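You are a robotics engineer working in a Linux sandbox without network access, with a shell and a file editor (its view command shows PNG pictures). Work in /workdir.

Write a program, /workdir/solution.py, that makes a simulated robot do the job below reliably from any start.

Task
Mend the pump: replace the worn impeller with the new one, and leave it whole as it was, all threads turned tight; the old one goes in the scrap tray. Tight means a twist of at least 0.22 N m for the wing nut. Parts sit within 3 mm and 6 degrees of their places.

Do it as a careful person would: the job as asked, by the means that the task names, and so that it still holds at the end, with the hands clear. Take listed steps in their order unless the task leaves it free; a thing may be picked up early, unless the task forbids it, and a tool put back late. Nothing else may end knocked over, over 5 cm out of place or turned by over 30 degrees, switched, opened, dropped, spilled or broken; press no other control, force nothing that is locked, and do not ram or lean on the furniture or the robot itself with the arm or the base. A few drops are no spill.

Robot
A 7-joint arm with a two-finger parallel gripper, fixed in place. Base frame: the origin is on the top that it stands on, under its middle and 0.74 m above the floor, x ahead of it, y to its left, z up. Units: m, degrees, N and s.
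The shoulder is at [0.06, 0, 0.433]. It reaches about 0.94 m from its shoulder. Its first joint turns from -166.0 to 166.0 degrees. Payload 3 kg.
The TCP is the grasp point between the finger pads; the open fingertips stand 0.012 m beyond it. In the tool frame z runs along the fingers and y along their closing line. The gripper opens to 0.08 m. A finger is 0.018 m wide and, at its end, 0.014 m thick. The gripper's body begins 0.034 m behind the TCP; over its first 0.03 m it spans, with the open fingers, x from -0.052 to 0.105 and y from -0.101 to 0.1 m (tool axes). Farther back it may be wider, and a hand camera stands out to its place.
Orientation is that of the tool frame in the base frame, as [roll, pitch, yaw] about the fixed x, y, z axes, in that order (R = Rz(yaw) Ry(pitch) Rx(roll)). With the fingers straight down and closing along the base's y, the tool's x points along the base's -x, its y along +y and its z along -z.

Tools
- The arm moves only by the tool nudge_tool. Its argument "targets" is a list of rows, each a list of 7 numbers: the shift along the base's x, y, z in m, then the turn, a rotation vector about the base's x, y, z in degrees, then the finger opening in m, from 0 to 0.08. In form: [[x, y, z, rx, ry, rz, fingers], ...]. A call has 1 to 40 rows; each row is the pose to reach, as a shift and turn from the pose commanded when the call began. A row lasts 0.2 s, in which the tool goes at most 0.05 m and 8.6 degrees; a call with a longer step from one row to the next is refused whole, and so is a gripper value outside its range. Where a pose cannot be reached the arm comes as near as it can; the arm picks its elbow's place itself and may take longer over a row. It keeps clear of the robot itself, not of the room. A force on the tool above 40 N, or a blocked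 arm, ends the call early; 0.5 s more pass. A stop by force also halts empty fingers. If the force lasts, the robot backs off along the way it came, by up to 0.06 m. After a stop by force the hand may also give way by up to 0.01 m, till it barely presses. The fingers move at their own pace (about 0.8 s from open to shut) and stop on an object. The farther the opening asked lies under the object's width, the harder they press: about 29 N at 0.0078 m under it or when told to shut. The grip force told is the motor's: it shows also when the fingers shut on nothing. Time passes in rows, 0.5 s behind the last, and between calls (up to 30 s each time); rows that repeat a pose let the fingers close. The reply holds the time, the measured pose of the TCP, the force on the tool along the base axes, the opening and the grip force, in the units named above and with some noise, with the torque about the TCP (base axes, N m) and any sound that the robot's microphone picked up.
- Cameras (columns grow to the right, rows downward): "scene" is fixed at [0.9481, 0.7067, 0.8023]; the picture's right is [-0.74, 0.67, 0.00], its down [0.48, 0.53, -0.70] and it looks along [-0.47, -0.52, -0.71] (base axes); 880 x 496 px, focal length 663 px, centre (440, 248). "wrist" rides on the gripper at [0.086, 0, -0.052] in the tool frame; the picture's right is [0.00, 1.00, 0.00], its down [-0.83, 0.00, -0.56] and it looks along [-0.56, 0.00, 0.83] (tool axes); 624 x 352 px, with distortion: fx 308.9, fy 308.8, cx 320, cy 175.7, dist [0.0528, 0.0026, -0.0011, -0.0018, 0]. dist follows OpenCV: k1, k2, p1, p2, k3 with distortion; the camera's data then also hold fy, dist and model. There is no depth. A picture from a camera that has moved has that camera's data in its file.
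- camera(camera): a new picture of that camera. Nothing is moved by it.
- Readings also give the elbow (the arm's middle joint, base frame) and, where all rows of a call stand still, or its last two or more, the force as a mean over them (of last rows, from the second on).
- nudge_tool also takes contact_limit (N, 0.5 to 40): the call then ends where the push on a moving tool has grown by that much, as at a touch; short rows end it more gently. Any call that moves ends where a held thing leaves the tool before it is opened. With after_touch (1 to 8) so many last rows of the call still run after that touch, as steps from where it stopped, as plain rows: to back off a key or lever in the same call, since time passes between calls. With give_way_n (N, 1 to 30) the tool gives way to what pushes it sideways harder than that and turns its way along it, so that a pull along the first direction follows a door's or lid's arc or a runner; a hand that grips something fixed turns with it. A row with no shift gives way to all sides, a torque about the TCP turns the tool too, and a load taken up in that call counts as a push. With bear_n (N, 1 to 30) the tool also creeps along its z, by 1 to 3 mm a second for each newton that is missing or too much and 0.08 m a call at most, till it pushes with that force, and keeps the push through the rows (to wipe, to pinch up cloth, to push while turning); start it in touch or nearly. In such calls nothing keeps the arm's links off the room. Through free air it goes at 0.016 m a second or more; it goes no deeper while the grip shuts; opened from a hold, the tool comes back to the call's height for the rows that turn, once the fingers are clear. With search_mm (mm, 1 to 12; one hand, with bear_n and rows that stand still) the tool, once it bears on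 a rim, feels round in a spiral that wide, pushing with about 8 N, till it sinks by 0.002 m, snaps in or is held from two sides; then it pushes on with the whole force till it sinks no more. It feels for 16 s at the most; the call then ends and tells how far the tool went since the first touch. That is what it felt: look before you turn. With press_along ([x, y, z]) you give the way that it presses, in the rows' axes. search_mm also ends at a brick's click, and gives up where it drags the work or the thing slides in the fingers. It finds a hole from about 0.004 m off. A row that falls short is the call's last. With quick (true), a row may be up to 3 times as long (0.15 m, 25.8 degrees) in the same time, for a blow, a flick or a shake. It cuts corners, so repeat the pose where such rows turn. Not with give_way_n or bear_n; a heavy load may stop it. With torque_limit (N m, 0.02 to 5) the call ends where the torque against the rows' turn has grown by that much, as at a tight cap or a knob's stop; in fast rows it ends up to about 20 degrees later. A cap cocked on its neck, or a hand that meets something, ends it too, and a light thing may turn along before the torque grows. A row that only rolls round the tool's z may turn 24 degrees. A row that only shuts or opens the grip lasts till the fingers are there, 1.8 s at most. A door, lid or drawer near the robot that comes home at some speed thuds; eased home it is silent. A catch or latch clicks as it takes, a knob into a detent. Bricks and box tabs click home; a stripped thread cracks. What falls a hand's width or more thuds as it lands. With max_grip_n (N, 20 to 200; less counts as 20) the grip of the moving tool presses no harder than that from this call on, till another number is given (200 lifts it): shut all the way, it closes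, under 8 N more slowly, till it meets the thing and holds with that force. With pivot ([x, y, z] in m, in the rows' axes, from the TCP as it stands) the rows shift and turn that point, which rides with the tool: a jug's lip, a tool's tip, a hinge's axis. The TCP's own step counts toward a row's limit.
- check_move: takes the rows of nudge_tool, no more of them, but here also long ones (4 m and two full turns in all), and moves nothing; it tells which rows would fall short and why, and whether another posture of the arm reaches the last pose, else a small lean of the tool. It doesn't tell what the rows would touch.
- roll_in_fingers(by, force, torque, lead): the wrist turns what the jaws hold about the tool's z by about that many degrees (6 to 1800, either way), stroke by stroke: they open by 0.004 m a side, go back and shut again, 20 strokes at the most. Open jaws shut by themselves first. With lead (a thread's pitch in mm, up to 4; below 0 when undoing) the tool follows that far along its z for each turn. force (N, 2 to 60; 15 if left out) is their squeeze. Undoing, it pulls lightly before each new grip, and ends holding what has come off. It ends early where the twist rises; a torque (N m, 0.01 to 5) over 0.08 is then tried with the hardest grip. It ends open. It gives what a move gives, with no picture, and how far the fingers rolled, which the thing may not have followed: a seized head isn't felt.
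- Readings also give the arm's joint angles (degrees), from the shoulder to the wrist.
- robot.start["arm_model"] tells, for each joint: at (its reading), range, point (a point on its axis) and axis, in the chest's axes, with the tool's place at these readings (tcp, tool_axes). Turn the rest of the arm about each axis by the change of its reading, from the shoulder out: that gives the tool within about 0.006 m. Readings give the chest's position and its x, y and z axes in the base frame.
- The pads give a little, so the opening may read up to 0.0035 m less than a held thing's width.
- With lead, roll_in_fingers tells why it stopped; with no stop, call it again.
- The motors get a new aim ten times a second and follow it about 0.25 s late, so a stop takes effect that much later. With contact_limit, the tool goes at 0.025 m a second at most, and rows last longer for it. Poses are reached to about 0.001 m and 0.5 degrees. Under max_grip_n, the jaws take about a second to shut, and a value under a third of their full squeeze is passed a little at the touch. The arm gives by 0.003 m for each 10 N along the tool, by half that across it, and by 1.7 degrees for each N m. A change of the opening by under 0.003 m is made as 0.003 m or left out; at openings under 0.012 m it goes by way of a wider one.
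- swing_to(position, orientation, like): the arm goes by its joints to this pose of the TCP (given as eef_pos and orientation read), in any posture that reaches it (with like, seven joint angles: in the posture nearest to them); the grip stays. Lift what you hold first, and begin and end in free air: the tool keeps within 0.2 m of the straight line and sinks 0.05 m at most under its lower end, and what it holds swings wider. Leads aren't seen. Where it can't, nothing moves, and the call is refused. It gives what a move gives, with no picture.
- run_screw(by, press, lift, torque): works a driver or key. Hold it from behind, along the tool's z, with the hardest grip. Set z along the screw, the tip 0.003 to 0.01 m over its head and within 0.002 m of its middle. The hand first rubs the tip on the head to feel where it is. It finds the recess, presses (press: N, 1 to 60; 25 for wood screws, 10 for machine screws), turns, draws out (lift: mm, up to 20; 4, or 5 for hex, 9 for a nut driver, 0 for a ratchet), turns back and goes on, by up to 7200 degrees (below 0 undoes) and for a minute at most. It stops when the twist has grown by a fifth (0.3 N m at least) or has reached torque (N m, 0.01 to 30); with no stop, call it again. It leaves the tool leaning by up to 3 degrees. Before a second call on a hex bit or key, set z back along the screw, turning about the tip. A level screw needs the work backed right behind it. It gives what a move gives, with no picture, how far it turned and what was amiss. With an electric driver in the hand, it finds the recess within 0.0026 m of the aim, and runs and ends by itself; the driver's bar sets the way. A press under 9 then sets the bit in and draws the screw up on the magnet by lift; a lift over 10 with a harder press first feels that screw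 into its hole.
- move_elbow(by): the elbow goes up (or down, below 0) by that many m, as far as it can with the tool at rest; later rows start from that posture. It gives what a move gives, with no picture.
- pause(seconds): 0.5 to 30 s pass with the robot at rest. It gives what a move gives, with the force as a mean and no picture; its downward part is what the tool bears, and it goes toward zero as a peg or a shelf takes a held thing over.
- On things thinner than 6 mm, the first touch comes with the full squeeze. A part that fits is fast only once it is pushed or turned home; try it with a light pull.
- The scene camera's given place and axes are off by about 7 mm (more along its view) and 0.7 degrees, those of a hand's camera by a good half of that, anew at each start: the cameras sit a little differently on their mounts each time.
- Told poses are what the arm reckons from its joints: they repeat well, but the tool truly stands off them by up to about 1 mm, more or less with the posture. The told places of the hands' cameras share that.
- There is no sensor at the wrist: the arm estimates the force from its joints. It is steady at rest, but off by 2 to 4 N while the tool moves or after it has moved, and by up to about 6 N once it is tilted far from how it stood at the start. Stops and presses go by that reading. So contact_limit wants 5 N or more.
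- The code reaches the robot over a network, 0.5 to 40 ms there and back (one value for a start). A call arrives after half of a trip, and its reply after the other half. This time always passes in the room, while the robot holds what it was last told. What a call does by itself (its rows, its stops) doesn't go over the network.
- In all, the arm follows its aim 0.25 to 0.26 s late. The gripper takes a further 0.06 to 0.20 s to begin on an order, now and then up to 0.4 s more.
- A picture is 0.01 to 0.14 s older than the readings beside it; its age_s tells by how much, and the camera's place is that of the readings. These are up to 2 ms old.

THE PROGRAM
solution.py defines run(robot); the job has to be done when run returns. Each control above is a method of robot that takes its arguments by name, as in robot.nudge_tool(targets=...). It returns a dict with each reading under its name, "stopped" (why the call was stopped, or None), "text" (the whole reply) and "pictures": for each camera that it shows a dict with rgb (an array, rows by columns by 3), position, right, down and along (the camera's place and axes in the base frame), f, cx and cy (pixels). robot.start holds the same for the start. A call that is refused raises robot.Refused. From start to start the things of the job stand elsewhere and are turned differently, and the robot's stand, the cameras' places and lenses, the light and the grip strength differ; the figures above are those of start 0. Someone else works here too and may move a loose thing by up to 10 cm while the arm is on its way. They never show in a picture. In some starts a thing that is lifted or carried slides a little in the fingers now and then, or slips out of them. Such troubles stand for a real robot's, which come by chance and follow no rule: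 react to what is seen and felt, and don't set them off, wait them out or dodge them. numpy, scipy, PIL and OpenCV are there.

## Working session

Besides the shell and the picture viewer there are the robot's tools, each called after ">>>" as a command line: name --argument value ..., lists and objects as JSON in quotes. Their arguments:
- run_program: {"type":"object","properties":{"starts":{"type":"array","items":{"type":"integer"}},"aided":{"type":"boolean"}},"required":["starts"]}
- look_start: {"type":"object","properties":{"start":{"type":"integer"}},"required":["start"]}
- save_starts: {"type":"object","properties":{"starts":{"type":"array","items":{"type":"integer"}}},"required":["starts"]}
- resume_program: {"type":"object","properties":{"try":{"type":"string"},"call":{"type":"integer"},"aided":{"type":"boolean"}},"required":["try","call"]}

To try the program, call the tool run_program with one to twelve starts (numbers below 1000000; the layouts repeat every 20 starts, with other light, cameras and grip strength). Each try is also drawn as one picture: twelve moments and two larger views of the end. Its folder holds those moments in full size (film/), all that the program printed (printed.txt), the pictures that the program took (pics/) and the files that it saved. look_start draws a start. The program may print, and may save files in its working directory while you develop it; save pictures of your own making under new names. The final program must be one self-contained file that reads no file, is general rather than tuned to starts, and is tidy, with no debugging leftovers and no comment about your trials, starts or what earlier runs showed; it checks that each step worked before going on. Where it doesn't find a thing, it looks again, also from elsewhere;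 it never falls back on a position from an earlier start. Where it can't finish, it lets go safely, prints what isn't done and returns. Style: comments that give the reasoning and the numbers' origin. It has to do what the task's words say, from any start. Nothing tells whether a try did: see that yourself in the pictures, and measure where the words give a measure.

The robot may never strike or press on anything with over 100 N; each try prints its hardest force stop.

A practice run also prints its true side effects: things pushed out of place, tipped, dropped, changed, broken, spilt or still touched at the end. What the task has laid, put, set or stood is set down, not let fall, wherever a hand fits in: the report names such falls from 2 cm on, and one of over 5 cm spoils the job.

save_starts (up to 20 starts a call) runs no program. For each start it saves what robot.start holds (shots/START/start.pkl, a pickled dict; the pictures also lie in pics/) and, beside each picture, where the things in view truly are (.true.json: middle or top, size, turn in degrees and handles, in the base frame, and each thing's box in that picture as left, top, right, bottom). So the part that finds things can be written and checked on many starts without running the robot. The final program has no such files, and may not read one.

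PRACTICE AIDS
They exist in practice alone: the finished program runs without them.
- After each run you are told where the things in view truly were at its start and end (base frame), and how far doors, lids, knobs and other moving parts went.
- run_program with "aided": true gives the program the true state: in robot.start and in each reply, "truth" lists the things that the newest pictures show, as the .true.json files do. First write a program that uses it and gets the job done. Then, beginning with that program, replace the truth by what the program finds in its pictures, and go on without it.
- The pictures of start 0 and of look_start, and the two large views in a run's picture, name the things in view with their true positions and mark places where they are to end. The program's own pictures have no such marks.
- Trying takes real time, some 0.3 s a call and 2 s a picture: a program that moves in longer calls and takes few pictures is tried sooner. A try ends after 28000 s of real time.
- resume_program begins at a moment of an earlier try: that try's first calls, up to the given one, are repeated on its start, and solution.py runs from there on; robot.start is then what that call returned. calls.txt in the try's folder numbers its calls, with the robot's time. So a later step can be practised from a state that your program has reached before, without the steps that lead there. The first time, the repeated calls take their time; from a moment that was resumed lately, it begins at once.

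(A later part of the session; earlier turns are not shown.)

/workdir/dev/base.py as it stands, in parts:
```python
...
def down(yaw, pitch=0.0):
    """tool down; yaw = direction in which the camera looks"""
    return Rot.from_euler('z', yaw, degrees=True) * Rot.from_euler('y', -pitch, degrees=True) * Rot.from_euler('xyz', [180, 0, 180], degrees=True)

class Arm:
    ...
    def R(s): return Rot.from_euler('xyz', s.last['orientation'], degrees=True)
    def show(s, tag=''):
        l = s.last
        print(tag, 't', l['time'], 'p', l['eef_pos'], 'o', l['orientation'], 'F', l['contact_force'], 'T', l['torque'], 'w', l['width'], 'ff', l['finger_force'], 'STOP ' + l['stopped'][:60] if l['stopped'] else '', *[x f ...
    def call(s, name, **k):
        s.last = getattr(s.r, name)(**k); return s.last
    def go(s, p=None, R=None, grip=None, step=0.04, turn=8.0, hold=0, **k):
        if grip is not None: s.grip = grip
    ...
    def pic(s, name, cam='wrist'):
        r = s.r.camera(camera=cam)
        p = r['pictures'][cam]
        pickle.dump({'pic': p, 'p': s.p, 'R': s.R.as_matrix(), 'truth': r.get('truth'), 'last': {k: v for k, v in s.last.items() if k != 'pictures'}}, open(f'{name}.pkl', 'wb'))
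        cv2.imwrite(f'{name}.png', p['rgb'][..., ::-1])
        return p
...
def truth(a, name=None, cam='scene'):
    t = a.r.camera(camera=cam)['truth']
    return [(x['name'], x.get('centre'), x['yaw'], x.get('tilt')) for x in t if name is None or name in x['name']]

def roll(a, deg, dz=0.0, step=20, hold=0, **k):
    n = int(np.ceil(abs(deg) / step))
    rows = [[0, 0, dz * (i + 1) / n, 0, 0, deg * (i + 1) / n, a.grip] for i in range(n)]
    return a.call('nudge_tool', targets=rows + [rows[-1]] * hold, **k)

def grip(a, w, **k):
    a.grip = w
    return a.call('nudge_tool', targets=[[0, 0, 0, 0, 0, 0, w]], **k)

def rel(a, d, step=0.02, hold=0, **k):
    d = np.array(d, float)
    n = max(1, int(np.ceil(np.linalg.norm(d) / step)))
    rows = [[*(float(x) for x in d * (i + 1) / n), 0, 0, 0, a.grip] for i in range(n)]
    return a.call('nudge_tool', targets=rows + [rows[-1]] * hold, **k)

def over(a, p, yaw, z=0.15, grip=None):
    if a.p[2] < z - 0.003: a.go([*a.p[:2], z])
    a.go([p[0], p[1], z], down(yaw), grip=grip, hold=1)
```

View /workdir/pics/a.png

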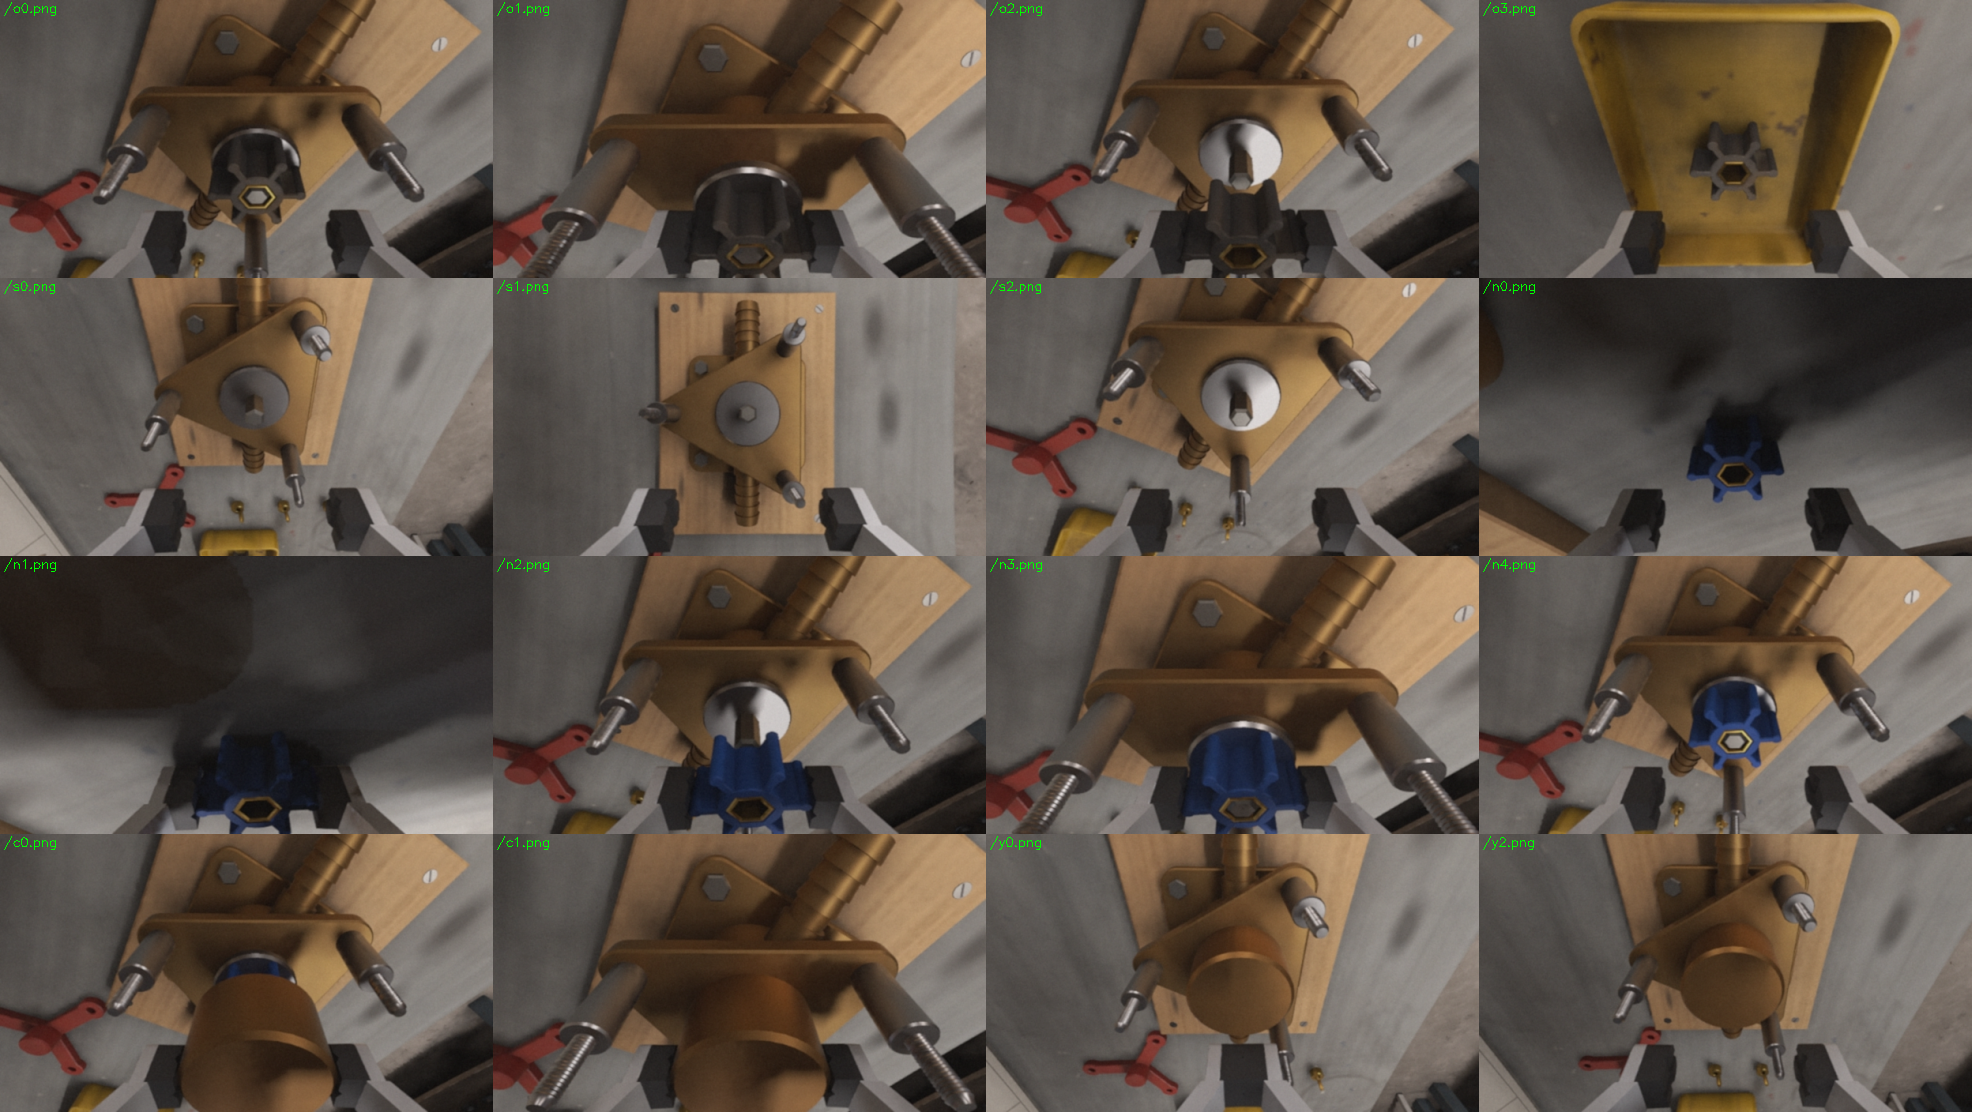

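```bash
cd /workdir; cat > dev/cam.py <<'EOF'
import numpy as np, cv2, pickle
def project(p, X):
    X = np.asarray(X, float); d = X - p['position']
    x = d @ p['right']; y = d @ p['down']; z = d @ p['along']
    x = x / z; y = y / z
    if 'dist' in p:
        k1, k2, p1, p2, k3 = p['dist']; r2 = x * x + y * y; f = 1 + r2 * (k1 + r2 * (k2 + r2 * k3))
        x, y = x * f + 2 * p1 * x * y + p2 * (r2 + 2 * x * x), y * f + p1 * (r2 + 2 * y * y) + 2 * p2 * x * y
    return np.stack([p['cx'] + p['f'] * x, p['cy'] + p.get('fy', p['f']) * y], -1)
def ortho(p, c, half, z, res):
    g = np.arange(-half, half, res)
    X, Y = np.meshgrid(c[0] + g, c[1] - g)
    uv = project(p, np.stack([X, Y, np.full_like(X, z)], -1)).astype(np.float32)
    return cv2.remap(p['rgb'], uv[..., 0], uv[..., 1], cv2.INTER_CUBIC)
EOF
cd dev; python3 -c "
from cam import *
ims=[]
for i in [1,4,6,8,13,16,18,19]:
    p=pickle.load(open(f'../shots/{i}/start.pkl','rb'))['pictures']['scene']
    im=ortho(p,(0.05,0),0.25,0.1,0.00125).copy()
    for k in range(0,400,40):
        cv2.line(im,(k,0),(k,400),(0,255,0) if k==160 else (0,110,0),1); cv2.line(im,(0,k),(400,k),(0,255,0) if k==200 else (0,110,0),1)
    cv2.putText(im,str(i),(5,20),0,0.7,(255,255,0),2)
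    ims.append(im)
cv2.imwrite('../pics/a.png',np.vstack([np.hstack(ims[:4]),np.hstack(ims[4:])])[...,::-1])
for i in range(20):
    s=pickle.load(open(f'../shots/{i}/start.pkl','rb')); w=s['pictures']['wrist']; print(i,s['chest position'],w['f'],w['fy'],w['cx'],w['cy'],w['dist'],w['rgb'].shape,s['pictures']['scene']['rgb'].shape, 'dist' in s['pictures']['scene'])
"
```

```text
0 [-0.0001, 0.0001, 0.433] 308.9 308.8 320.0 175.7 [ 0.0528  0.0026 -0.0011 -0.0018  0.    ] (352, 624, 3) (496, 880, 3) False
1 [-0.0001, 0.0, 0.4329] 308.9 308.8 320.0 175.7 [ 0.0528  0.0026 -0.0011 -0.0018  0.    ] (352, 624, 3) (496, 880, 3) False
2 [-0.0, -0.0001, 0.4329] 308.9 308.8 320.0 175.7 [ 0.0528  0.0026 -0.0011 -0.0018  0.    ] (352, 624, 3) (496, 880, 3) False
3 [0.0001, 0.0, 0.4329] 308.9 308.8 320.0 175.7 [ 0.0528  0.0026 -0.0011 -0.0018  0.    ] (352, 624, 3) (496, 880, 3) False
4 [0.0, -0.0, 0.4329] 308.9 308.8 320.0 175.7 [ 0.0528  0.0026 -0.0011 -0.0018  0.    ] (352, 624, 3) (496, 880, 3) False
5 [0.0, -0.0002, 0.4329] 308.9 308.8 320.0 175.7 [ 0.0528  0.0026 -0.0011 -0.0018  0.    ] (352, 624, 3) (496, 880, 3) False
6 [-0.0, -0.0001, 0.433] 308.9 308.8 320.0 175.7 [ 0.0528  0.0026 -0.0011 -0.0018  0.    ] (352, 624, 3) (496, 880, 3) False
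7 [0.0, 0.0002, 0.4329] 308.9 308.8 320.0 175.7 [ 0.0528  0.0026 -0.0011 -0.0018  0.    ] (352, 624, 3) (496, 880, 3) False
8 [-0.0, 0.0, 0.433] 308.9 308.8 320.0 175.7 [ 0.0528  0.0026 -0.0011 -0.0018  0.    ] (352, 624, 3) (496, 880, 3) False
9 [0.0, -0.0001, 0.433] 308.9 308.8 320.0 175.7 [ 0.0528  0.0026 -0.0011 -0.0018  0.    ] (352, 624, 3) (496, 880, 3) False
10 [0.0, 0.0002, 0.4331] 308.9 308.8 320.0 175.7 [ 0.0528  0.0026 -0.0011 -0.0018  0.    ] (352, 624, 3) (496, 880, 3) False
11 [0.0001, 0.0001, 0.4329] 308.9 308.8 320.0 175.7 [ 0.0528  0.0026 -0.0011 -0.0018  0.    ] (352, 624, 3) (496, 880, 3) False
12 [-0.0, -0.0, 0.4329] 308.9 308.8 320.0 175.7 [ 0.0528  0.0026 -0.0011 -0.0018  0.    ] (352, 624, 3) (496, 880, 3) False
13 [-0.0, 0.0002, 0.433] 308.9 308.8 320.0 175.7 [ 0.0528  0.0026 -0.0011 -0.0018  0.    ] (352, 624, 3) (496, 880, 3) False
14 [0.0001, 0.0001, 0.433] 308.9 308.8 320.0 175.7 [ 0.0528  0.0026 -0.0011 -0.0018  0.    ] (352, 624, 3) (496, 880, 3) False
15 [0.0, 0.0001, 0.4329] 308.9 308.8 320.0 175.7 [ 0.0528  0.0026 -0.0011 -0.0018  0.    ] (352, 624, 3) (496, 880, 3) False
16 [-0.0, 0.0002, 0.433] 308.9 308.8 320.0 175.7 [ 0.0528  0.0026 -0.0011 -0.0018  0.    ] (352, 624, 3) (496, 880, 3) False
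17 [-0.0, 0.0, 0.4331] 308.9 308.8 320.0 175.7 [ 0.0528  0.0026 -0.0011 -0.0018  0.    ] (352, 624, 3) (496, 880, 3) False
18 [-0.0, -0.0002, 0.4329] 308.9 308.8 320.0 175.7 [ 0.0528  0.0026 -0.0011 -0.0018  0.    ] (352, 624, 3) (496, 880, 3) False
19 [-0.0, 0.0002, 0.4329] 308.9 308.8 320.0 175.7 [ 0.0528  0.0026 -0.0011 -0.0018  0.    ] (352, 624, 3) (496, 880, 3) False
```

View /workdir/pics/a.png

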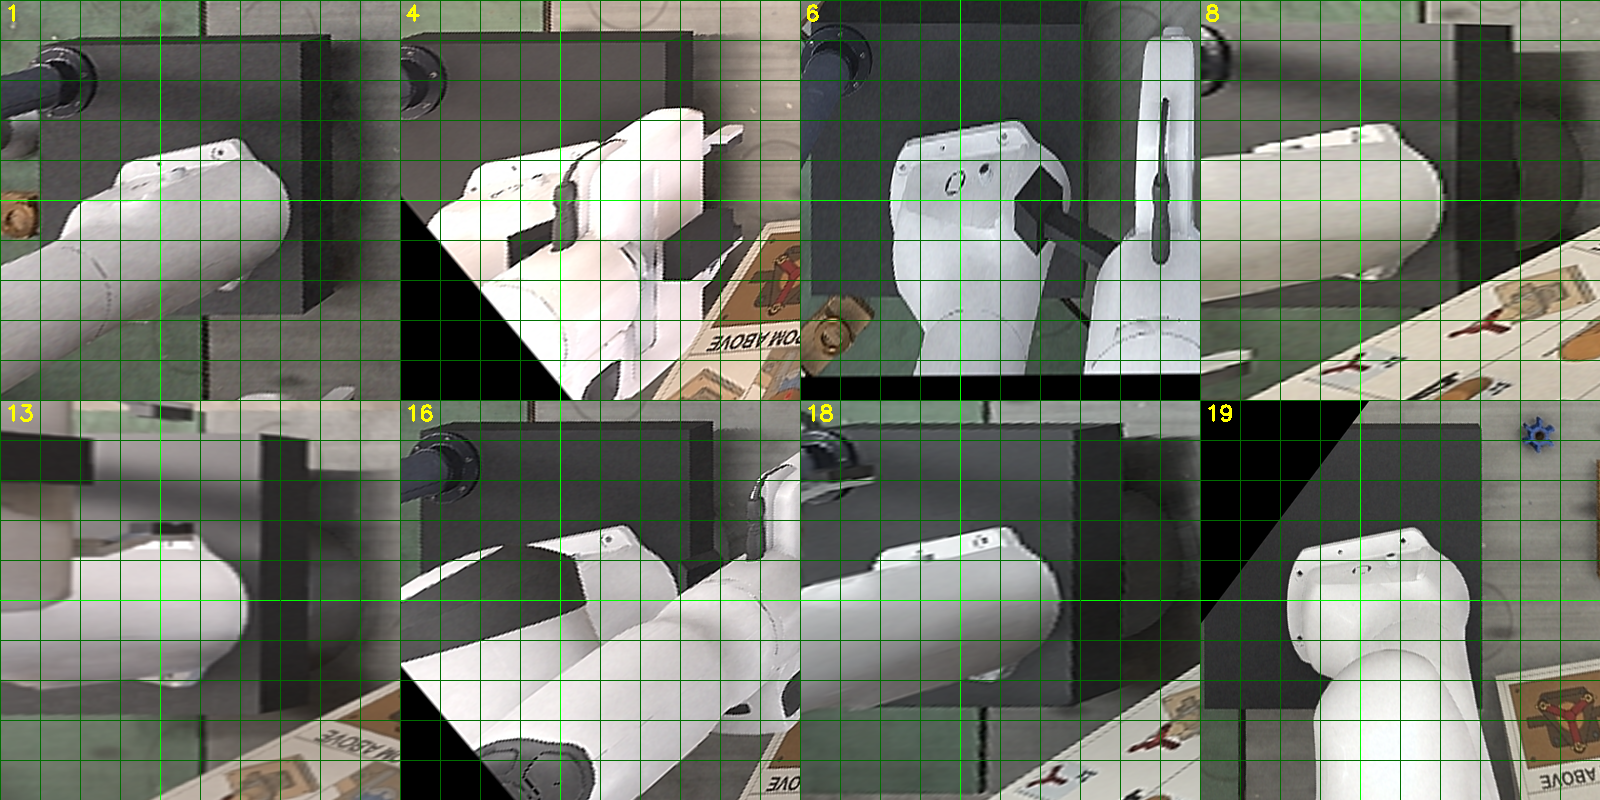

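```bash
cd /workdir; cat >> dev/base.py <<'EOF'

class Kin:
    def __init__(s, m, chest):
        s.at = np.array(m['at']); s.pt = np.array(m['point']) + chest; s.ax = np.array(m['axis']); s.ax /= np.linalg.norm(s.ax, axis=1)[:, None]
        s.tcp = np.array(m['tcp']) + chest; s.R0 = Rot.from_matrix(np.array(m['tool_axes']).T).as_matrix(); s.rng = np.array(m['range'])
    def fk(s, q):
        R = np.eye(3); t = np.zeros(3); P = []; A = []
        for i in range(7):
            P.append(R @ s.pt[i] + t); A.append(R @ s.ax[i])
            Ri = Rot.from_rotvec(s.ax[i] * np.radians(q[i] - s.at[i])).as_matrix()
            t = t + R @ (s.pt[i] - Ri @ s.pt[i]); R = R @ Ri
        return R @ s.tcp + t, R @ s.R0, np.array(P), np.array(A)
    def ik(s, p, R):
        b = np.degrees(np.arctan2(p[1], p[0] - 0.06)); x = -R.as_matrix()[:, 0]
        yaw = np.degrees(np.arctan2(x[1], x[0]))
        ref = np.array([b, 25, 0, 130, 0, 25, (b - yaw + 225) % 360 - 225]); q = ref.copy()
        W = np.array([1, 1, 0.3, 1, 0.3, 1, 1.0])
        for it in range(40):
            t, Rq, P, A = s.fk(q)
            e = np.r_[p - t, 0.3 * (R * Rot.from_matrix(Rq).inv()).as_rotvec()]
            if np.linalg.norm(e) < 1e-4: break
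            J = np.vstack([np.cross(A, t - P).T, 0.3 * A.T]) * W
            dq = np.degrees(W * (J.T @ np.linalg.solve(J @ J.T + 1e-5 * np.eye(6), e)))
            q = q + dq * min(1, 15 / np.abs(dq).max())
        return q, np.linalg.norm(e)
EOF
cd dev; python3 -c "
from base import *
s=pickle.load(open('../shots/0/start.pkl','rb')); k=Kin(s['arm_model'],np.array(s['chest position']))
print(k.fk([-8.6, 41.1, 25.6, 116.2, 145.4, -29.9, -167.9])[:2])
for z in (0.015,0.085,0.115,0.16,0.22):
  print(z,[(r,int(k.ik(np.array([0.06+r,0,z]),down(0))[0][5]),int(k.ik(np.array([0.06+r,0,z]),down(0))[0][3])) for r in (0.2,0.25,0.3,0.35,0.4,0.45,0.5,0.6)])
for lean in (15,25,35):
  print('lean',lean,[(r,int(k.ik(np.array([0.06+r,0,0.015]),down(0,-lean))[0][5]),int(k.ik(np.array([0.06+r,0,0.015]),down(0,-lean))[0][3])) for r in (0.2,0.25,0.3,0.35,0.4,0.45,0.5,0.6)])
"; cd ..; cat dev/base.py > solution.py; cat >> solution.py <<'EOF'

def run(robot):
    a = Arm(robot)
    k = Kin(robot.start['arm_model'], np.array([0, 0, 0.433]))
    c = np.array([0.48, 0.07, 0.0])
    a.go(c + [0, 0, 0.25])
    r = robot.check_move(targets=[[0.25, 0, -0.1, 0, 0, 0, 0.05], [0.25, 0, -0.2, 0, 0, 0, 0.05]]); print({kk: v for kk, v in r.items() if kk not in ('pictures', 'truth')})
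    q, e = k.ik(a.p, down(0)); print(q, a.last['joint angles'])
    a.call('swing_to', position=list(a.p), orientation=list(down(0).as_euler('xyz', degrees=True)), like=list(q)); a.show('swung'); print(a.last['joint angles'])
    r = robot.check_move(targets=[[0.25, 0, -0.1, 0, 0, 0, 0.05], [0.25, 0, -0.2, 0, 0, 0, 0.05]]); print(r['text'])
    r = robot.check_move(targets=[[-0.28, 0, -0.0, 0, 0, 0, 0.05], [-0.28, 0, -0.235, 0, 0, 0, 0.05]]); print(r['text'])
    yp = np.array([0.6603, -0.0492, 0])
    over(a, yp, 0, 0.15, 0.05)
    a.go(yp + [0, 0, 0.021], hold=1); grip(a, 0, max_grip_n=40); a.show('yoke')
    over(a, c, 0, 0.16)
    a.go(c + [0, 0, 0.137], down(0), hold=1); a.show(); a.pic('y0')
    rel(a, [0, 0, -0.03], step=0.002, contact_limit=8); a.show('down'); a.pic('y1')
    for i in range(2):
        rel(a, [0, 0, -0.0015], hold=1); a.show('push')
    grip(a, 0.05); rel(a, [0, 0, 0.04], hold=1); a.pic('y2')
    print(truth(a, 'yoke', 'wrist'))
    p = np.array([0.6803, 0.1102, 0.014])
    over(a, p, 0, 0.15, 0.044)
    a.go(p, hold=1); grip(a, 0); a.show('nut'); a.pic('n0')
    n = c + [0, -0.056, 0]
    over(a, n, 150, 0.15)
    a.go(n + [0, 0, 0.131], down(150), hold=1); a.show(); a.pic('n1')
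    rel(a, [0, 0, -0.016], step=0.001, contact_limit=7); a.show('down'); a.pic('n2')
    print(truth(a, 'nut', 'wrist'))
    rel(a, [0, 0, -0.002], hold=1); a.show('push')
    for i in range(18):
        roll(a, -180, -0.0005, step=23 if i < 10 else 6, hold=1, **({'torque_limit': 0.3} if i >= 10 else {})); a.show(f'roll{i}')
        if a.last['stopped']: break
        if i < 2:
            rel(a, [0, 0, 0.004], hold=1); a.show('pull'); rel(a, [0, 0, -0.004])
            print(truth(a, 'nut', 'wrist'))
        if i == 1: rel(a, [0, 0, 0.0015])
        grip(a, 0.044); roll(a, 180, step=23); grip(a, 0)
    print(truth(a, 'nut', 'wrist'))
    for i in range(14):
        roll(a, -2, hold=3); a.show('more')
    print(truth(a, 'nut', 'wrist'))
    grip(a, 0.044); rel(a, [0, 0, 0.04], hold=1); a.pic('n3')
EOF
```

```text
(array([0.48006967, 0.0706735 , 0.11702732]), array([[-8.66444246e-01, -4.99254656e-01,  4.37682444e-03],
       [-4.99250991e-01,  8.66455170e-01,  1.97151680e-03],
       [-4.77661110e-03, -4.76924549e-04, -9.99988478e-01]]))
0.015 [(0.2, -40, 169), (0.25, -30, 164), (0.3, -21, 158), (0.35, -13, 151), (0.4, -6, 144), (0.45, 0, 136), (0.5, 6, 127), (0.6, 20, 106)]
0.085 [(0.2, -29, 179), (0.25, -19, 173), (0.3, -11, 166), (0.35, -4, 158), (0.4, 1, 150), (0.45, 7, 142), (0.5, 12, 132), (0.6, 24, 112)]
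0.115 [(0.2, -21, 183), (0.25, -12, 176), (0.3, -5, 169), (0.35, 0, 161), (0.4, 5, 152), (0.45, 10, 144), (0.5, 16, 134), (0.6, 27, 113)]
0.16 [(0.2, -3, 188), (0.25, 0, 180), (0.3, 4, 172), (0.35, 8, 163), (0.4, 12, 155), (0.45, 16, 146), (0.5, 21, 136), (0.6, 31, 115)]
0.22 [(0.2, 27, 192), (0.25, 21, 182), (0.3, 19, 174), (0.35, 20, 165), (0.4, 23, 156), (0.45, 25, 147), (0.5, 29, 137), (0.6, 37, 116)]
lean 15 [(0.2, -12, 165), (0.25, -3, 159), (0.3, 4, 152), (0.35, 10, 144), (0.4, 17, 136), (0.45, 23, 127), (0.5, 30, 117), (0.6, 43, 93)]
lean 25 [(0.2, 5, 161), (0.25, 12, 154), (0.3, 19, 146), (0.35, 26, 138), (0.4, 32, 129), (0.45, 38, 119), (0.5, 45, 109), (0.6, 60, 82)]
lean 35 [(0.2, 20, 155), (0.25, 27, 148), (0.3, 34, 140), (0.35, 40, 131), (0.4, 47, 121), (0.45, 53, 111), (0.5, 60, 99), (0.6, 77, 66)]
```

>>> resume_program --try "runs/005_start1" --call 292 --aided true

```text
start 1: the program ran to its end; ended at 638 s after 132 calls; force stops 5, the hardest at 65 N; side effects: none; picture: runs/006_start1/film.png
truly, at the start (base frame, m): new impeller middle [0.244, 0.119, 0.01], turned 36.0 degrees; impeller cup middle [0.48, 0.07, 0.076], turned 180.0 degrees; clamp yoke middle [0.48, 0.056, 0.105], turned 180.0 degrees; wing nut middle [0.48, 0.014, 0.109], turned -180.0 degrees; wing nut middle [0.528, 0.098, 0.109], turned -180.0 degrees; wing nut middle [0.432, 0.098, 0.109], turned -180.0 degrees; pump scrap top [0.81, 0.05, 0.004], turned 180.0 degrees; pump leaflet middle [0.611, -0.294, 0.133], turned 178.0 degrees; wire spool middle [0.418, -0.477, 0.323], turned -125.0 degrees
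truly, at the end (base frame, m): new impeller middle [0.244, 0.119, 0.01], turned 36.0 degrees; impeller cup middle [0.295, 0.006, 0.016], turned 129.0 degrees; clamp yoke middle [0.661, -0.063, 0.012], turned -180.0 degrees; wing nut middle [0.68, 0.049, 0.009], turned 23.0 degrees; wing nut middle [0.68, 0.11, 0.009], turned 23.0 degrees; wing nut middle [0.68, 0.17, 0.009], turned 23.0 degrees; worn impeller middle [0.81, 0.05, 0.014], turned 150.0 degrees; pump scrap top [0.811, 0.05, 0.004], turned 180.0 degrees; scrap tray middle [0.811, 0.05, 0.015], turned 180.0 degrees; pump leaflet middle [0.611, -0.294, 0.133], turned 178.0 degrees
.1169] o [-177.9, 0.3, -22.6] F [1.4, -0.3, -0.2] T [0.04, 0.17, 0.06] w 0.0 ff 28.4 
roll14 t 576.7 p [0.4842, 0.0534, 0.1165] o [-178.1, 0.1, -22.5] F [0.0, -0.7, -1.1] T [0.03, 0.02, 0.19] w 0.0 ff 29.2 
roll15 t 588.3 p [0.4846, 0.0539, 0.1164] o [-177.9, 0.4, -22.4] F [0.7, -1.1, -0.4] T [0.2, 0.11, 0.0] w 0.0 ff 29.1 
roll16 t 600.6 p [0.4844, 0.0537, 0.1153] o [-177.8, 0.4, -22.5] F [1.6, 0.0, 0.3] T [0.03, -0.02, 0.06] w 0.0 ff 28.7 
roll17 t 612.0 p [0.4847, 0.0528, 0.1156] o [-177.9, 0.2, -22.5] F [0.3, -1.6, 0.4] T [0.22, 0.17, 0.09] w 0.0 ff 29.3 
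[('wing nut', [0.68, 0.049, 0.009], 23.0, 0), ('wing nut', [0.68, 0.11, 0.009], 23.0, 0), ('wing nut', [0.68, 0.17, 0.009], 23.0, 0)]
more t 618.0 p [0.4844, 0.0539, 0.1146] o [-177.9, 0.0, 155.7] F [0.3, -0.2, 0.0] T [0.07, 0.07, 0.02] w 0.0 ff 28.1 
more t 619.3 p [0.4843, 0.0539, 0.1145] o [-177.9, 0.0, 153.8] F [0.5, -0.3, 0.6] T [0.09, 0.02, -0.11] w 0.0 ff 27.4 
more t 620.6 p [0.4844, 0.0538, 0.1146] o [-177.9, 0.0, 151.5] F [1.7, -0.1, 0.3] T [-0.04, 0.26, 0.1] w 0.0 ff 27.8 
more t 622.0 p [0.4845, 0.0538, 0.1146] o [-177.9, 0.0, 149.5] F [1.4, 0.0, 0.4] T [0.04, 0.02, 0.18] w 0.0 ff 27.4 
more t 623.3 p [0.4843, 0.0537, 0.1145] o [-177.9, 0.0, 147.8] F [1.9, -0.3, -0.8] T [-0.15, 0.25, -0.03] w 0.0 ff 28.1 
more t 624.6 p [0.4844, 0.0536, 0.1146] o [-177.9, 0.0, 145.5] F [0.0, -0.9, 0.1] T [0.01, 0.11, 0.0] w 0.0 ff 27.6 
more t 625.9 p [0.4843, 0.0535, 0.1145] o [-177.9, 0.0, 143.6] F [0.2, -0.5, -1.4] T [0.01, 0.05, 0.05] w 0.0 ff 28.1 
more t 627.2 p [0.4842, 0.0538, 0.1149] o [-177.9, 0.0, 141.8] F [-0.3, -0.6, 0.0] T [-0.06, 0.12, -0.1] w 0.0 ff 27.7 
more t 628.5 p [0.4842, 0.0537, 0.1149] o [-177.9, 0.0, 139.4] F [-0.3, -0.4, -0.3] T [0.15, 0.08, -0.14] w 0.0 ff 28.5 
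more t 629.9 p [0.4848, 0.054, 0.1151] o [-177.9, 0.0, 137.7] F [-0.5, -0.8, 0.4] T [-0.09, -0.11, -0.13] w 0.0 ff 27.6 
more t 631.2 p [0.4847, 0.0539, 0.115] o [-177.9, 0.0, 135.5] F [0.3, -0.9, 0.1] T [0.14, 0.17, 0.01] w 0.0 ff 27.8 
more t 632.5 p [0.4847, 0.0538, 0.1148] o [-177.8, 0.3, 133.5] F [-0.6, 0.4, 0.8] T [-0.17, 0.06, -0.15] w 0.0 ff 27.5 
more t 633.8 p [0.4847, 0.0537, 0.1148] o [-177.8, 0.3, 131.7] F [0.2, -0.9, -0.7] T [0.1, 0.04, 0.08] w 0.0 ff 27.5 
more t 635.1 p [0.4846, 0.0537, 0.1151] o [-177.8, 0.3, 129.5] F [1.5, -0.1, -0.5] T [0.11, 0.31, -0.08] w 0.0 ff 27.6 
[('wing nut', [0.68, 0.049, 0.009], 23.0, 0), ('wing nut', [0.68, 0.11, 0.009], 23.0, 0), ('wing nut', [0.68, 0.17, 0.009], 23.0, 0)]
```

```bash
cd /workdir; R=$(ls -d runs/*/ | tail -1); echo $R; head -52 $R/printed.txt | cut -c1-700
```

```text
runs/006_start1/
{'stopped': None, 'text': 'would fall short: row 1, 2 (row 1: joint 5, 6 at its end (1 is at the shoulder); short by 0.148 m and 1.0 degrees; another posture of the arm reaches the last pose)', 'would fall short': 'row 1, 2 (row 1: joint 5, 6 at its end (1 is at the shoulder); short by 0.148 m and 1.0 degrees; another posture of the arm reaches the last pose)'}
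[ 8.48269599e+00  2.92591137e+01 -1.42335492e-03  1.49248420e+02
 -1.09602366e-03  1.48964729e+00  8.48510227e+00] [-15.4, 45.8, 34.4, 124.0, 118.9, -28.2, -147.2]
swung t 416.4 p [0.4745, 0.0524, 0.0807] o [-177.3, 2.6, -147.2] F [2.9, -2.5, 4.2] T [0.36, 0.29, -0.01] w 0.0575 ff 0.1 STOP the force on the tool passed its limit at 65 N (the readings
[-15.4, 44.9, 34.0, 125.3, 113.0, -27.0, -139.7]
would fall short: row 1, 2 (row 1: joint 5, 6 at its end (1 is at the shoulder); short by 0.133 m and 0.0 degrees; another posture of the arm reaches the last pose)
would fall short: row 1, 2 (row 1: the arm would meet the robot's body; short by 0.067 m and 0.0 degrees; no clear posture reaches the last pose from here; it does with the tool turned by [-8.0, 13.0, -1.0] degrees about the base axes)
yoke t 420.7 p [0.5645, 0.0018, 0.1162] o [-177.6, 3.2, -158.0] F [0.7, -1.0, 0.1] T [0.19, 0.07, -0.03] w 0.0 ff 29.2 
 t 423.7 p [0.4796, 0.071, 0.1364] o [179.6, -0.1, -179.8] F [-1.1, 0.0, 0.2] T [0.08, 0.04, 0.06] w 0.0 ff 28.8 
down t 427.2 p [0.4798, 0.0704, 0.1071] o [179.6, -0.1, -179.8] F [0.9, -0.6, -0.2] T [0.18, 0.2, -0.02] w 0.0 ff 28.9 
push t 428.1 p [0.4798, 0.0703, 0.1058] o [179.6, -0.1, -179.8] F [0.9, 0.2, 0.1] T [0.14, 0.12, 0.0] w 0.0 ff 29.6 
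push t 429.1 p [0.4801, 0.0702, 0.1046] o [179.6, -0.1, -179.8] F [0.8, 0.2, -0.3] T [-0.03, 0.2, -0.07] w 0.0 ff 29.1 
[('clamp yoke', [0.661, -0.063, 0.012], -180.0, 0)]
nut t 434.9 p [0.5217, 0.0787, 0.1309] o [179.6, 1.2, -179.9] F [0.5, 0.1, -0.1] T [0.2, 0.18, -0.17] w 0.0 ff 29.4 
 t 438.6 p [0.4981, 0.0485, 0.1415] o [-178.5, 1.4, -108.8] F [0.0, -0.9, 1.0] T [0.19, 0.09, -0.03] w 0.0 ff 29.3 
down t 442.4 p [0.4982, 0.048, 0.1256] o [-178.5, 1.4, -108.9] F [-0.8, -0.3, 0.1] T [0.07, -0.07, 0.04] w 0.0 ff 29.8 
[('wing nut', [0.68, 0.049, 0.009], 23.0, 0), ('wing nut', [0.68, 0.11, 0.009], 23.0, 0), ('wing nut', [0.68, 0.17, 0.009], 23.0, 0)]
push t 443.3 p [0.4983, 0.0478, 0.1228] o [-178.5, 1.4, -108.9] F [-0.6, 0.1, 0.5] T [-0.04, 0.02, 0.11] w 0.0 ff 29.6 
roll0 t 446.4 p [0.4983, 0.0487, 0.123] o [-178.8, 1.6, 71.4] F [-0.2, -0.4, -1.5] T [0.16, 0.0, -0.03] w 0.0 ff 29.8 
pull t 447.4 p [0.4973, 0.0482, 0.1263] o [-178.8, 1.6, 71.4] F [-0.1, -0.6, -1.5] T [0.12, -0.07, -0.08] w 0.0 ff 29.2 
[('wing nut', [0.68, 0.049, 0.009], 23.0, 0), ('wing nut', [0.68, 0.11, 0.009], 23.0, 0), ('wing nut', [0.68, 0.17, 0.009], 23.0, 0)]
roll1 t 456.5 p [0.498, 0.0481, 0.1218] o [-178.8, 1.4, 71.1] F [0.6, -0.3, -1.2] T [0.02, -0.05, -0.05] w 0.0 ff 27.5 
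pull t 457.4 p [0.4977, 0.0483, 0.1259] o [-178.8, 1.4, 71.1] F [0.1, -1.5, -1.0] T [0.14, 0.2, -0.04] w 0.0 ff 28.1 
[('wing nut', [0.68, 0.049, 0.009], 23.0, 0), ('wing nut', [0.68, 0.11, 0.009], 23.0, 0), ('wing nut', [0.68, 0.17, 0.009], 23.0, 0)]
roll2 t 467.2 p [0.4981, 0.0486, 0.1229] o [-179.0, 1.4, 71.3] F [0.4, 0.0, -0.5] T [0.0, -0.09, 0.03] w 0.0 ff 26.5 
roll3 t 474.9 p [0.4976, 0.0487, 0.1223] o [-178.7, 1.8, 71.2] F [0.4, -1.3, 0.1] T [0.13, 0.01, 0.07] w 0.0 ff 29.4 
roll4 t 484.4 p [0.4983, 0.0488, 0.1227] o [-178.7, 1.5, 71.3] F [0.5, -0.9, -0.1] T [0.12, 0.05, -0.09] w 0.0 ff 26.7 
roll5 t 491.8 p [0.4976, 0.0485, 0.1214] o [-178.6, 1.7, 71.0] F [-0.1, 0.1, -0.2] T [0.02, -0.01, -0.05] w 0.0 ff 19.7 
roll6 t 499.0 p [0.4973, 0.0488, 0.1212] o [-178.6, 1.7, 71.3] F [1.3, -0.2, -0.7] T [0.1, 0.1, -0.01] w 0.0 ff 29.5 
roll7 t 505.4 p [0.4844, 0.0535, 0.1199] o [-177.7, 0.0, -22.6] F [0.1, -0.2, 0.3] T [-0.12, 0.05, 0.11] w 0.0 ff 21.6 
roll8 t 512.8 p [0.4844, 0.0538, 0.1194] o [-178.0, 0.2, -22.4] F [0.0, 1.2, 0.5] T [-0.18, 0.02, -0.07] w 0.0 ff 27.4 
roll9 t 519.9 p [0.4843, 0.054, 0.119] o [-177.9, 0.5, -22.4] F [1.3, -0.9, -0.7] T [0.2, 0.1, -0.14] w 0.0 ff 29.0 
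roll10 t 531.0 p [0.4847, 0.054, 0.1187] o [-177.8, 0.3, -22.5] F [0.6, 0.0, 0.2] T [0.06, -0.06, -0.09] w 0.0 ff 29.2 
roll11 t 542.1 p [0.4848, 0.0536, 0.1183] o [-177.9, 0.5, -22.4] F [-0.4, -1.1, 0.4] T [0.01, 0.07, -0.2] w 0.0 ff 26.9 
roll12 t 553.6 p [0.4847, 0.0537, 0.1177] o [-177.9, 0.4, -22.6] F [0.4, -0.1, 0.3] T [0.07, 0.11, 0.02] w 0.0 ff 29.2 
roll13 t 565.6 p [0.484, 0.0535, 0.1169] o [-177.9, 0.3, -22.6] F [1.4, -0.3, -0.2] T [0.04, 0.17, 0.06] w 0.0 ff 28.4 
roll14 t 576.7 p [0.4842, 0.0534, 0.1165] o [-178.1, 0.1, -22.5] F [0.0, -0.7, -1.1] T [0.03, 0.02, 0.19] w 0.0 ff 29.2 
roll15 t 588.3 p [0.4846, 0.0539, 0.1164] o [-177.9, 0.4, -22.4] F [0.7, -1.1, -0.4] T [0.2, 0.11, 0.0] w 0.0 ff 29.1 
roll16 t 600.6 p [0.4844, 0.0537, 0.1153] o [-177.8, 0.4, -22.5] F [1.6, 0.0, 0.3] T [0.03, -0.02, 0.06] w 0.0 ff 28.7 
roll17 t 612.0 p [0.4847, 0.0528, 0.1156] o [-177.9, 0.2, -22.5] F [0.3, -1.6, 0.4] T [0.22, 0.17, 0.09] w 0.0 ff 29.3 
[('wing nut', [0.68, 0.049, 0.009], 23.0, 0), ('wing nut', [0.68, 0.11, 0.009], 23.0, 0), ('wing nut', [0.68, 0.17, 0.009], 23.0, 0)]
more t 618.0 p [0.4844, 0.0539, 0.1146] o [-177.9, 0.0, 155.7] F [0.3, -0.2, 0.0] T [0.07, 0.07, 0.02] w 0.0 ff 28.1 
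more t 619.3 p [0.4843, 0.0539, 0.1145] o [-177.9, 0.0, 153.8] F [0.5, -0.3, 0.6] T [0.09, 0.02, -0.11] w 0.0 ff 27.4 
more t 620.6 p [0.4844, 0.0538, 0.1146] o [-177.9, 0.0, 151.5] F [1.7, -0.1, 0.3] T [-0.04, 0.26, 0.1] w 0.0 ff 27.8 
more t 622.0 p [0.4845, 0.0538, 0.1146] o [-177.9, 0.0, 149.5] F [1.4, 0.0, 0.4] T [0.04, 0.02, 0.18] w 0.0 ff 27.4 
more t 623.3 p [0.4843, 0.0537, 0.1145] o [-177.9, 0.0, 147.8] F [1.9, -0.3, -0.8] T [-0.15, 0.25, -0.03] w 0.0 ff 28.1 
more t 624.6 p [0.4844, 0.0536, 0.1146] o [-177.9, 0.0, 145.5] F [0.0, -0.9, 0.1] T [0.01, 0.11, 0.0] w 0.0 ff 27.6 
more t 625.9 p [0.4843, 0.0535, 0.1145] o [-177.9, 0.0, 143.6] F [0.2, -0.5, -1.4] T [0.01, 0.05, 0.05] w 0.0 ff 28.1 
more t 627.2 p [0.4842, 0.0538, 0.1149] o [-177.9, 0.0, 141.8] F [-0.3, -0.6, 0.0] T [-0.06, 0.12, -0.1] w 0.0 ff 27.7 
more t 628.5 p [0.4842, 0.0537, 0.1149] o [-177.9, 0.0, 139.4] F [-0.3, -0.4, -0.3] T [0.15, 0.08, -0.14] w 0.0 ff 28.5 
more t 629.9 p [0.4848, 0.054, 0.1151] o [-177.9, 0.0, 137.7] F [-0.5, -0.8, 0.4] T [-0.09, -0.11, -0.13] w 0.0 ff 27.6 
more t 631.2 p [0.4847, 0.0539, 0.115] o [-177.9, 0.0, 135.5] F [0.3, -0.9, 0.1] T [0.14, 0.17, 0.01] w 0.0 ff 27.8 
```

```bash
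cd /workdir; cat > /tmp/p.py <<'EOF'
s=open('dev/base.py').read()
i=s.index("    def show(s, tag=''):"); j=s.index("    def call(s")
s=s[:i]+'''    def show(s, tag=''):
        l = s.last
        x = [x[:150] for x in l['text'].split('\\n') if x.split(':')[0] not in ('time', 'eef_pos', 'orientation', 'contact_force', 'torque', 'width', 'finger_force', 'joint angles', 'elbow', 'chest position', 'chest axes', 'mean force', "joints allow a turn about the tool's z of")]
        print(tag, np.round(np.array(l['eef_pos']) * 1000, 1).tolist(), 'yaw', round((l['orientation'][2] + 360) % 360 - 180, 1), 'F', l.get('mean force', l['contact_force']), 'Tz', l['torque'][2], 'w', round(l['width'] * 1000, 1), *x)
'''+s[j:]
open('dev/base.py','w').write(s)
EOF
python3 /tmp/p.py; cat dev/base.py > solution.py; cat >> solution.py <<'EOF'

def nut(a):
    print([t for t in truth(a, 'nut', 'wrist') if t[1][1] < 0.04])

def run(robot):
    a = Arm(robot)
    n = np.array([0.4797, 0.014, 0])
    for off in ([0.003, 0, 0], [0, 0.002, 0], [0.0012, 0, 0], [0, 0, 0]):
        a.go(n + off + [0, 0, 0.130], down(180), hold=1); a.go(n + off + [0, 0, 0.128], down(180), hold=1)
        rel(a, [0, 0, -0.014], step=0.002, contact_limit=7); a.show(f'down {off}')
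        rel(a, [0, 0, -0.002], hold=2); a.show('push'); nut(a)
        if off[0] or off[1]: rel(a, [0, 0, 0.012], hold=1); a.show('up')
    for i in range(16):
        roll(a, -180, -0.0005, step=23 if i < 9 else 10, hold=0, **({'torque_limit': 0.3} if i >= 9 else {}))
        if i < 3 or i > 9: a.show(f'roll{i}')
        if a.last['stopped']: break
        if i < 1:
            rel(a, [0, 0, 0.004], hold=2); a.show('pull'); 
            if a.last['contact_force'][2] > -3: print('not on'); return
            rel(a, [0, 0, -0.003])
            nut(a)
        grip(a, 0.044); roll(a, 180, step=23); grip(a, 0)
    nut(a)
    for i in range(22):
        roll(a, -2, hold=2); a.show('more')
        if i % 5 == 4: nut(a)
    grip(a, 0.044); rel(a, [0, 0, 0.04], hold=1); nut(a)
EOF
```

```text
(no output)
```

>>> resume_program --try "runs/003_start1" --call 97 --aided true

```text
start 1: the program ran to its end; ended at 265 s after 105 calls; force stops 0; side effects: none; picture: runs/007_start1/film.png
truly, at the start (base frame, m): new impeller middle [0.244, 0.119, 0.01], turned 36.0 degrees; impeller cup middle [0.48, 0.07, 0.076], turned 180.0 degrees; clamp yoke middle [0.48, 0.056, 0.105], turned 180.0 degrees; wing nut middle [0.48, 0.014, 0.109], turned -180.0 degrees; wing nut middle [0.528, 0.098, 0.109], turned -180.0 degrees; wing nut middle [0.432, 0.098, 0.109], turned -180.0 degrees; pump scrap top [0.81, 0.05, 0.004], turned 180.0 degrees; pump leaflet middle [0.611, -0.294, 0.133], turned 178.0 degrees; wire spool middle [0.418, -0.477, 0.323], turned -125.0 degrees
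truly, at the end (base frame, m): new impeller middle [0.244, 0.119, 0.01], turned 36.0 degrees; impeller cup middle [0.48, 0.07, 0.076], turned 180.0 degrees; clamp yoke middle [0.48, 0.056, 0.105], turned 180.0 degrees; wing nut middle [0.48, 0.014, 0.109], turned -35.0 degrees; wing nut middle [0.528, 0.098, 0.109], turned -180.0 degrees; wing nut middle [0.432, 0.098, 0.109], turned -180.0 degrees; pump scrap top [0.81, 0.05, 0.004], turned 180.0 degrees; pump leaflet middle [0.611, -0.294, 0.133], turned 178.0 degrees; scrap tray middle [0.81, 0.05, 0.015], turned 180.0 degrees
2.1, 4.9] Tz -0.05 w 14.1
pull [480.6, 14.0, 119.2] yaw 0.3 F [5.33, -1.17, -6.29] Tz -0.05 w 14.1
[('wing nut', [0.48, 0.014, 0.115], 158.0, 0)]
roll1 [480.4, 14.1, 117.7] yaw -0.6 F [5.1, -1.5, -0.8] Tz -0.06 w 14.1
roll2 [480.5, 14.1, 117.4] yaw -0.2 F [4.5, 0.7, -1.6] Tz -0.14 w 14.1
roll10 [480.3, 14.0, 113.3] yaw -0.4 F [4.0, -0.7, -1.7] Tz 0.0 w 14.1
roll11 [479.9, 13.9, 113.0] yaw 0.0 F [2.1, 2.9, -0.5] Tz 0.13 w 14.3
roll12 [479.5, 14.2, 113.0] yaw 167.9 F [-0.3, 0.1, -0.9] Tz -0.11 w 14.3 stopped in row 3: the torque grew by the amount asked; the commanded pose is now the measured one
[('wing nut', [0.48, 0.014, 0.109], -34.0, 0)]
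more [479.5, 14.3, 113.0] yaw 166.2 F [0.23, -0.67, 0.11] Tz 0.06 w 14.3
more [479.5, 14.3, 113.0] yaw 164.5 F [0.62, -0.96, 0.27] Tz 0.13 w 14.3
more [479.4, 14.3, 113.0] yaw 162.2 F [2.11, 0.02, 0.63] Tz 0.22 w 14.3
more [479.4, 14.3, 113.0] yaw 160.1 F [1.62, 0.25, 0.06] Tz 0.28 w 14.5
more [479.4, 14.4, 113.0] yaw 158.4 F [0.62, 0.37, 0.18] Tz 0.14 w 14.7
[('wing nut', [0.48, 0.014, 0.109], -35.0, 0)]
more [479.3, 14.4, 113.0] yaw 156.3 F [0.84, -0.09, 0.15] Tz 0.11 w 14.7
more [479.3, 14.4, 113.0] yaw 154.3 F [1.06, -0.56, -0.2] Tz 0.01 w 14.7
more [479.3, 14.5, 113.0] yaw 152.1 F [0.65, -1.28, -0.31] Tz 0.06 w 14.9
more [479.1, 14.4, 112.9] yaw 150.1 F [0.6, -0.58, -0.77] Tz 0.14 w 14.9
more [479.1, 14.4, 112.9] yaw 148.1 F [0.46, -0.02, -0.92] Tz 0.02 w 14.9
[('wing nut', [0.48, 0.014, 0.109], -35.0, 0)]
more [479.3, 14.3, 112.9] yaw 146.2 F [-1.44, 2.09, 0.67] Tz 0.1 w 14.9
more [479.5, 14.2, 112.9] yaw 144.2 F [-0.41, -0.17, -0.22] Tz -0.05 w 14.9
more [479.4, 14.3, 112.9] yaw 142.1 F [0.2, -0.78, -0.39] Tz -0.07 w 14.9
more [479.5, 14.3, 112.8] yaw 140.1 F [-0.3, -0.4, -0.64] Tz -0.01 w 14.9
more [479.5, 14.2, 112.8] yaw 137.8 F [0.83, 0.18, -0.44] Tz 0.02 w 14.9
[('wing nut', [0.48, 0.014, 0.109], -35.0, 0)]
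more [479.5, 14.2, 112.8] yaw 135.9 F [0.32, -1.49, -0.11] Tz -0.15 w 14.7
more [479.5, 14.3, 112.8] yaw 133.6 F [-0.07, -2.0, 0.41] Tz 0.0 w 14.7
more [479.5, 14.3, 112.8] yaw 131.9 F [0.16, -0.58, -0.35] Tz -0.07 w 14.7
more [479.5, 14.3, 112.8] yaw 129.9 F [-0.44, -0.2, -0.18] Tz -0.08 w 14.5
more [479.6, 14.2, 112.8] yaw 127.8 F [0.2, -0.1, -0.36] Tz -0.19 w 14.3
[('wing nut', [0.48, 0.014, 0.109], -35.0, 0)]
more [479.6, 14.2, 112.8] yaw 126.0 F [0.38, 0.74, -0.69] Tz -0.2 w 14.3
more [479.6, 14.3, 112.8] yaw 124.2 F [0.28, -0.99, -0.67] Tz -0.18 w 14.3
[('wing nut', [0.48, 0.014, 0.109], -35.0, 0)]
```

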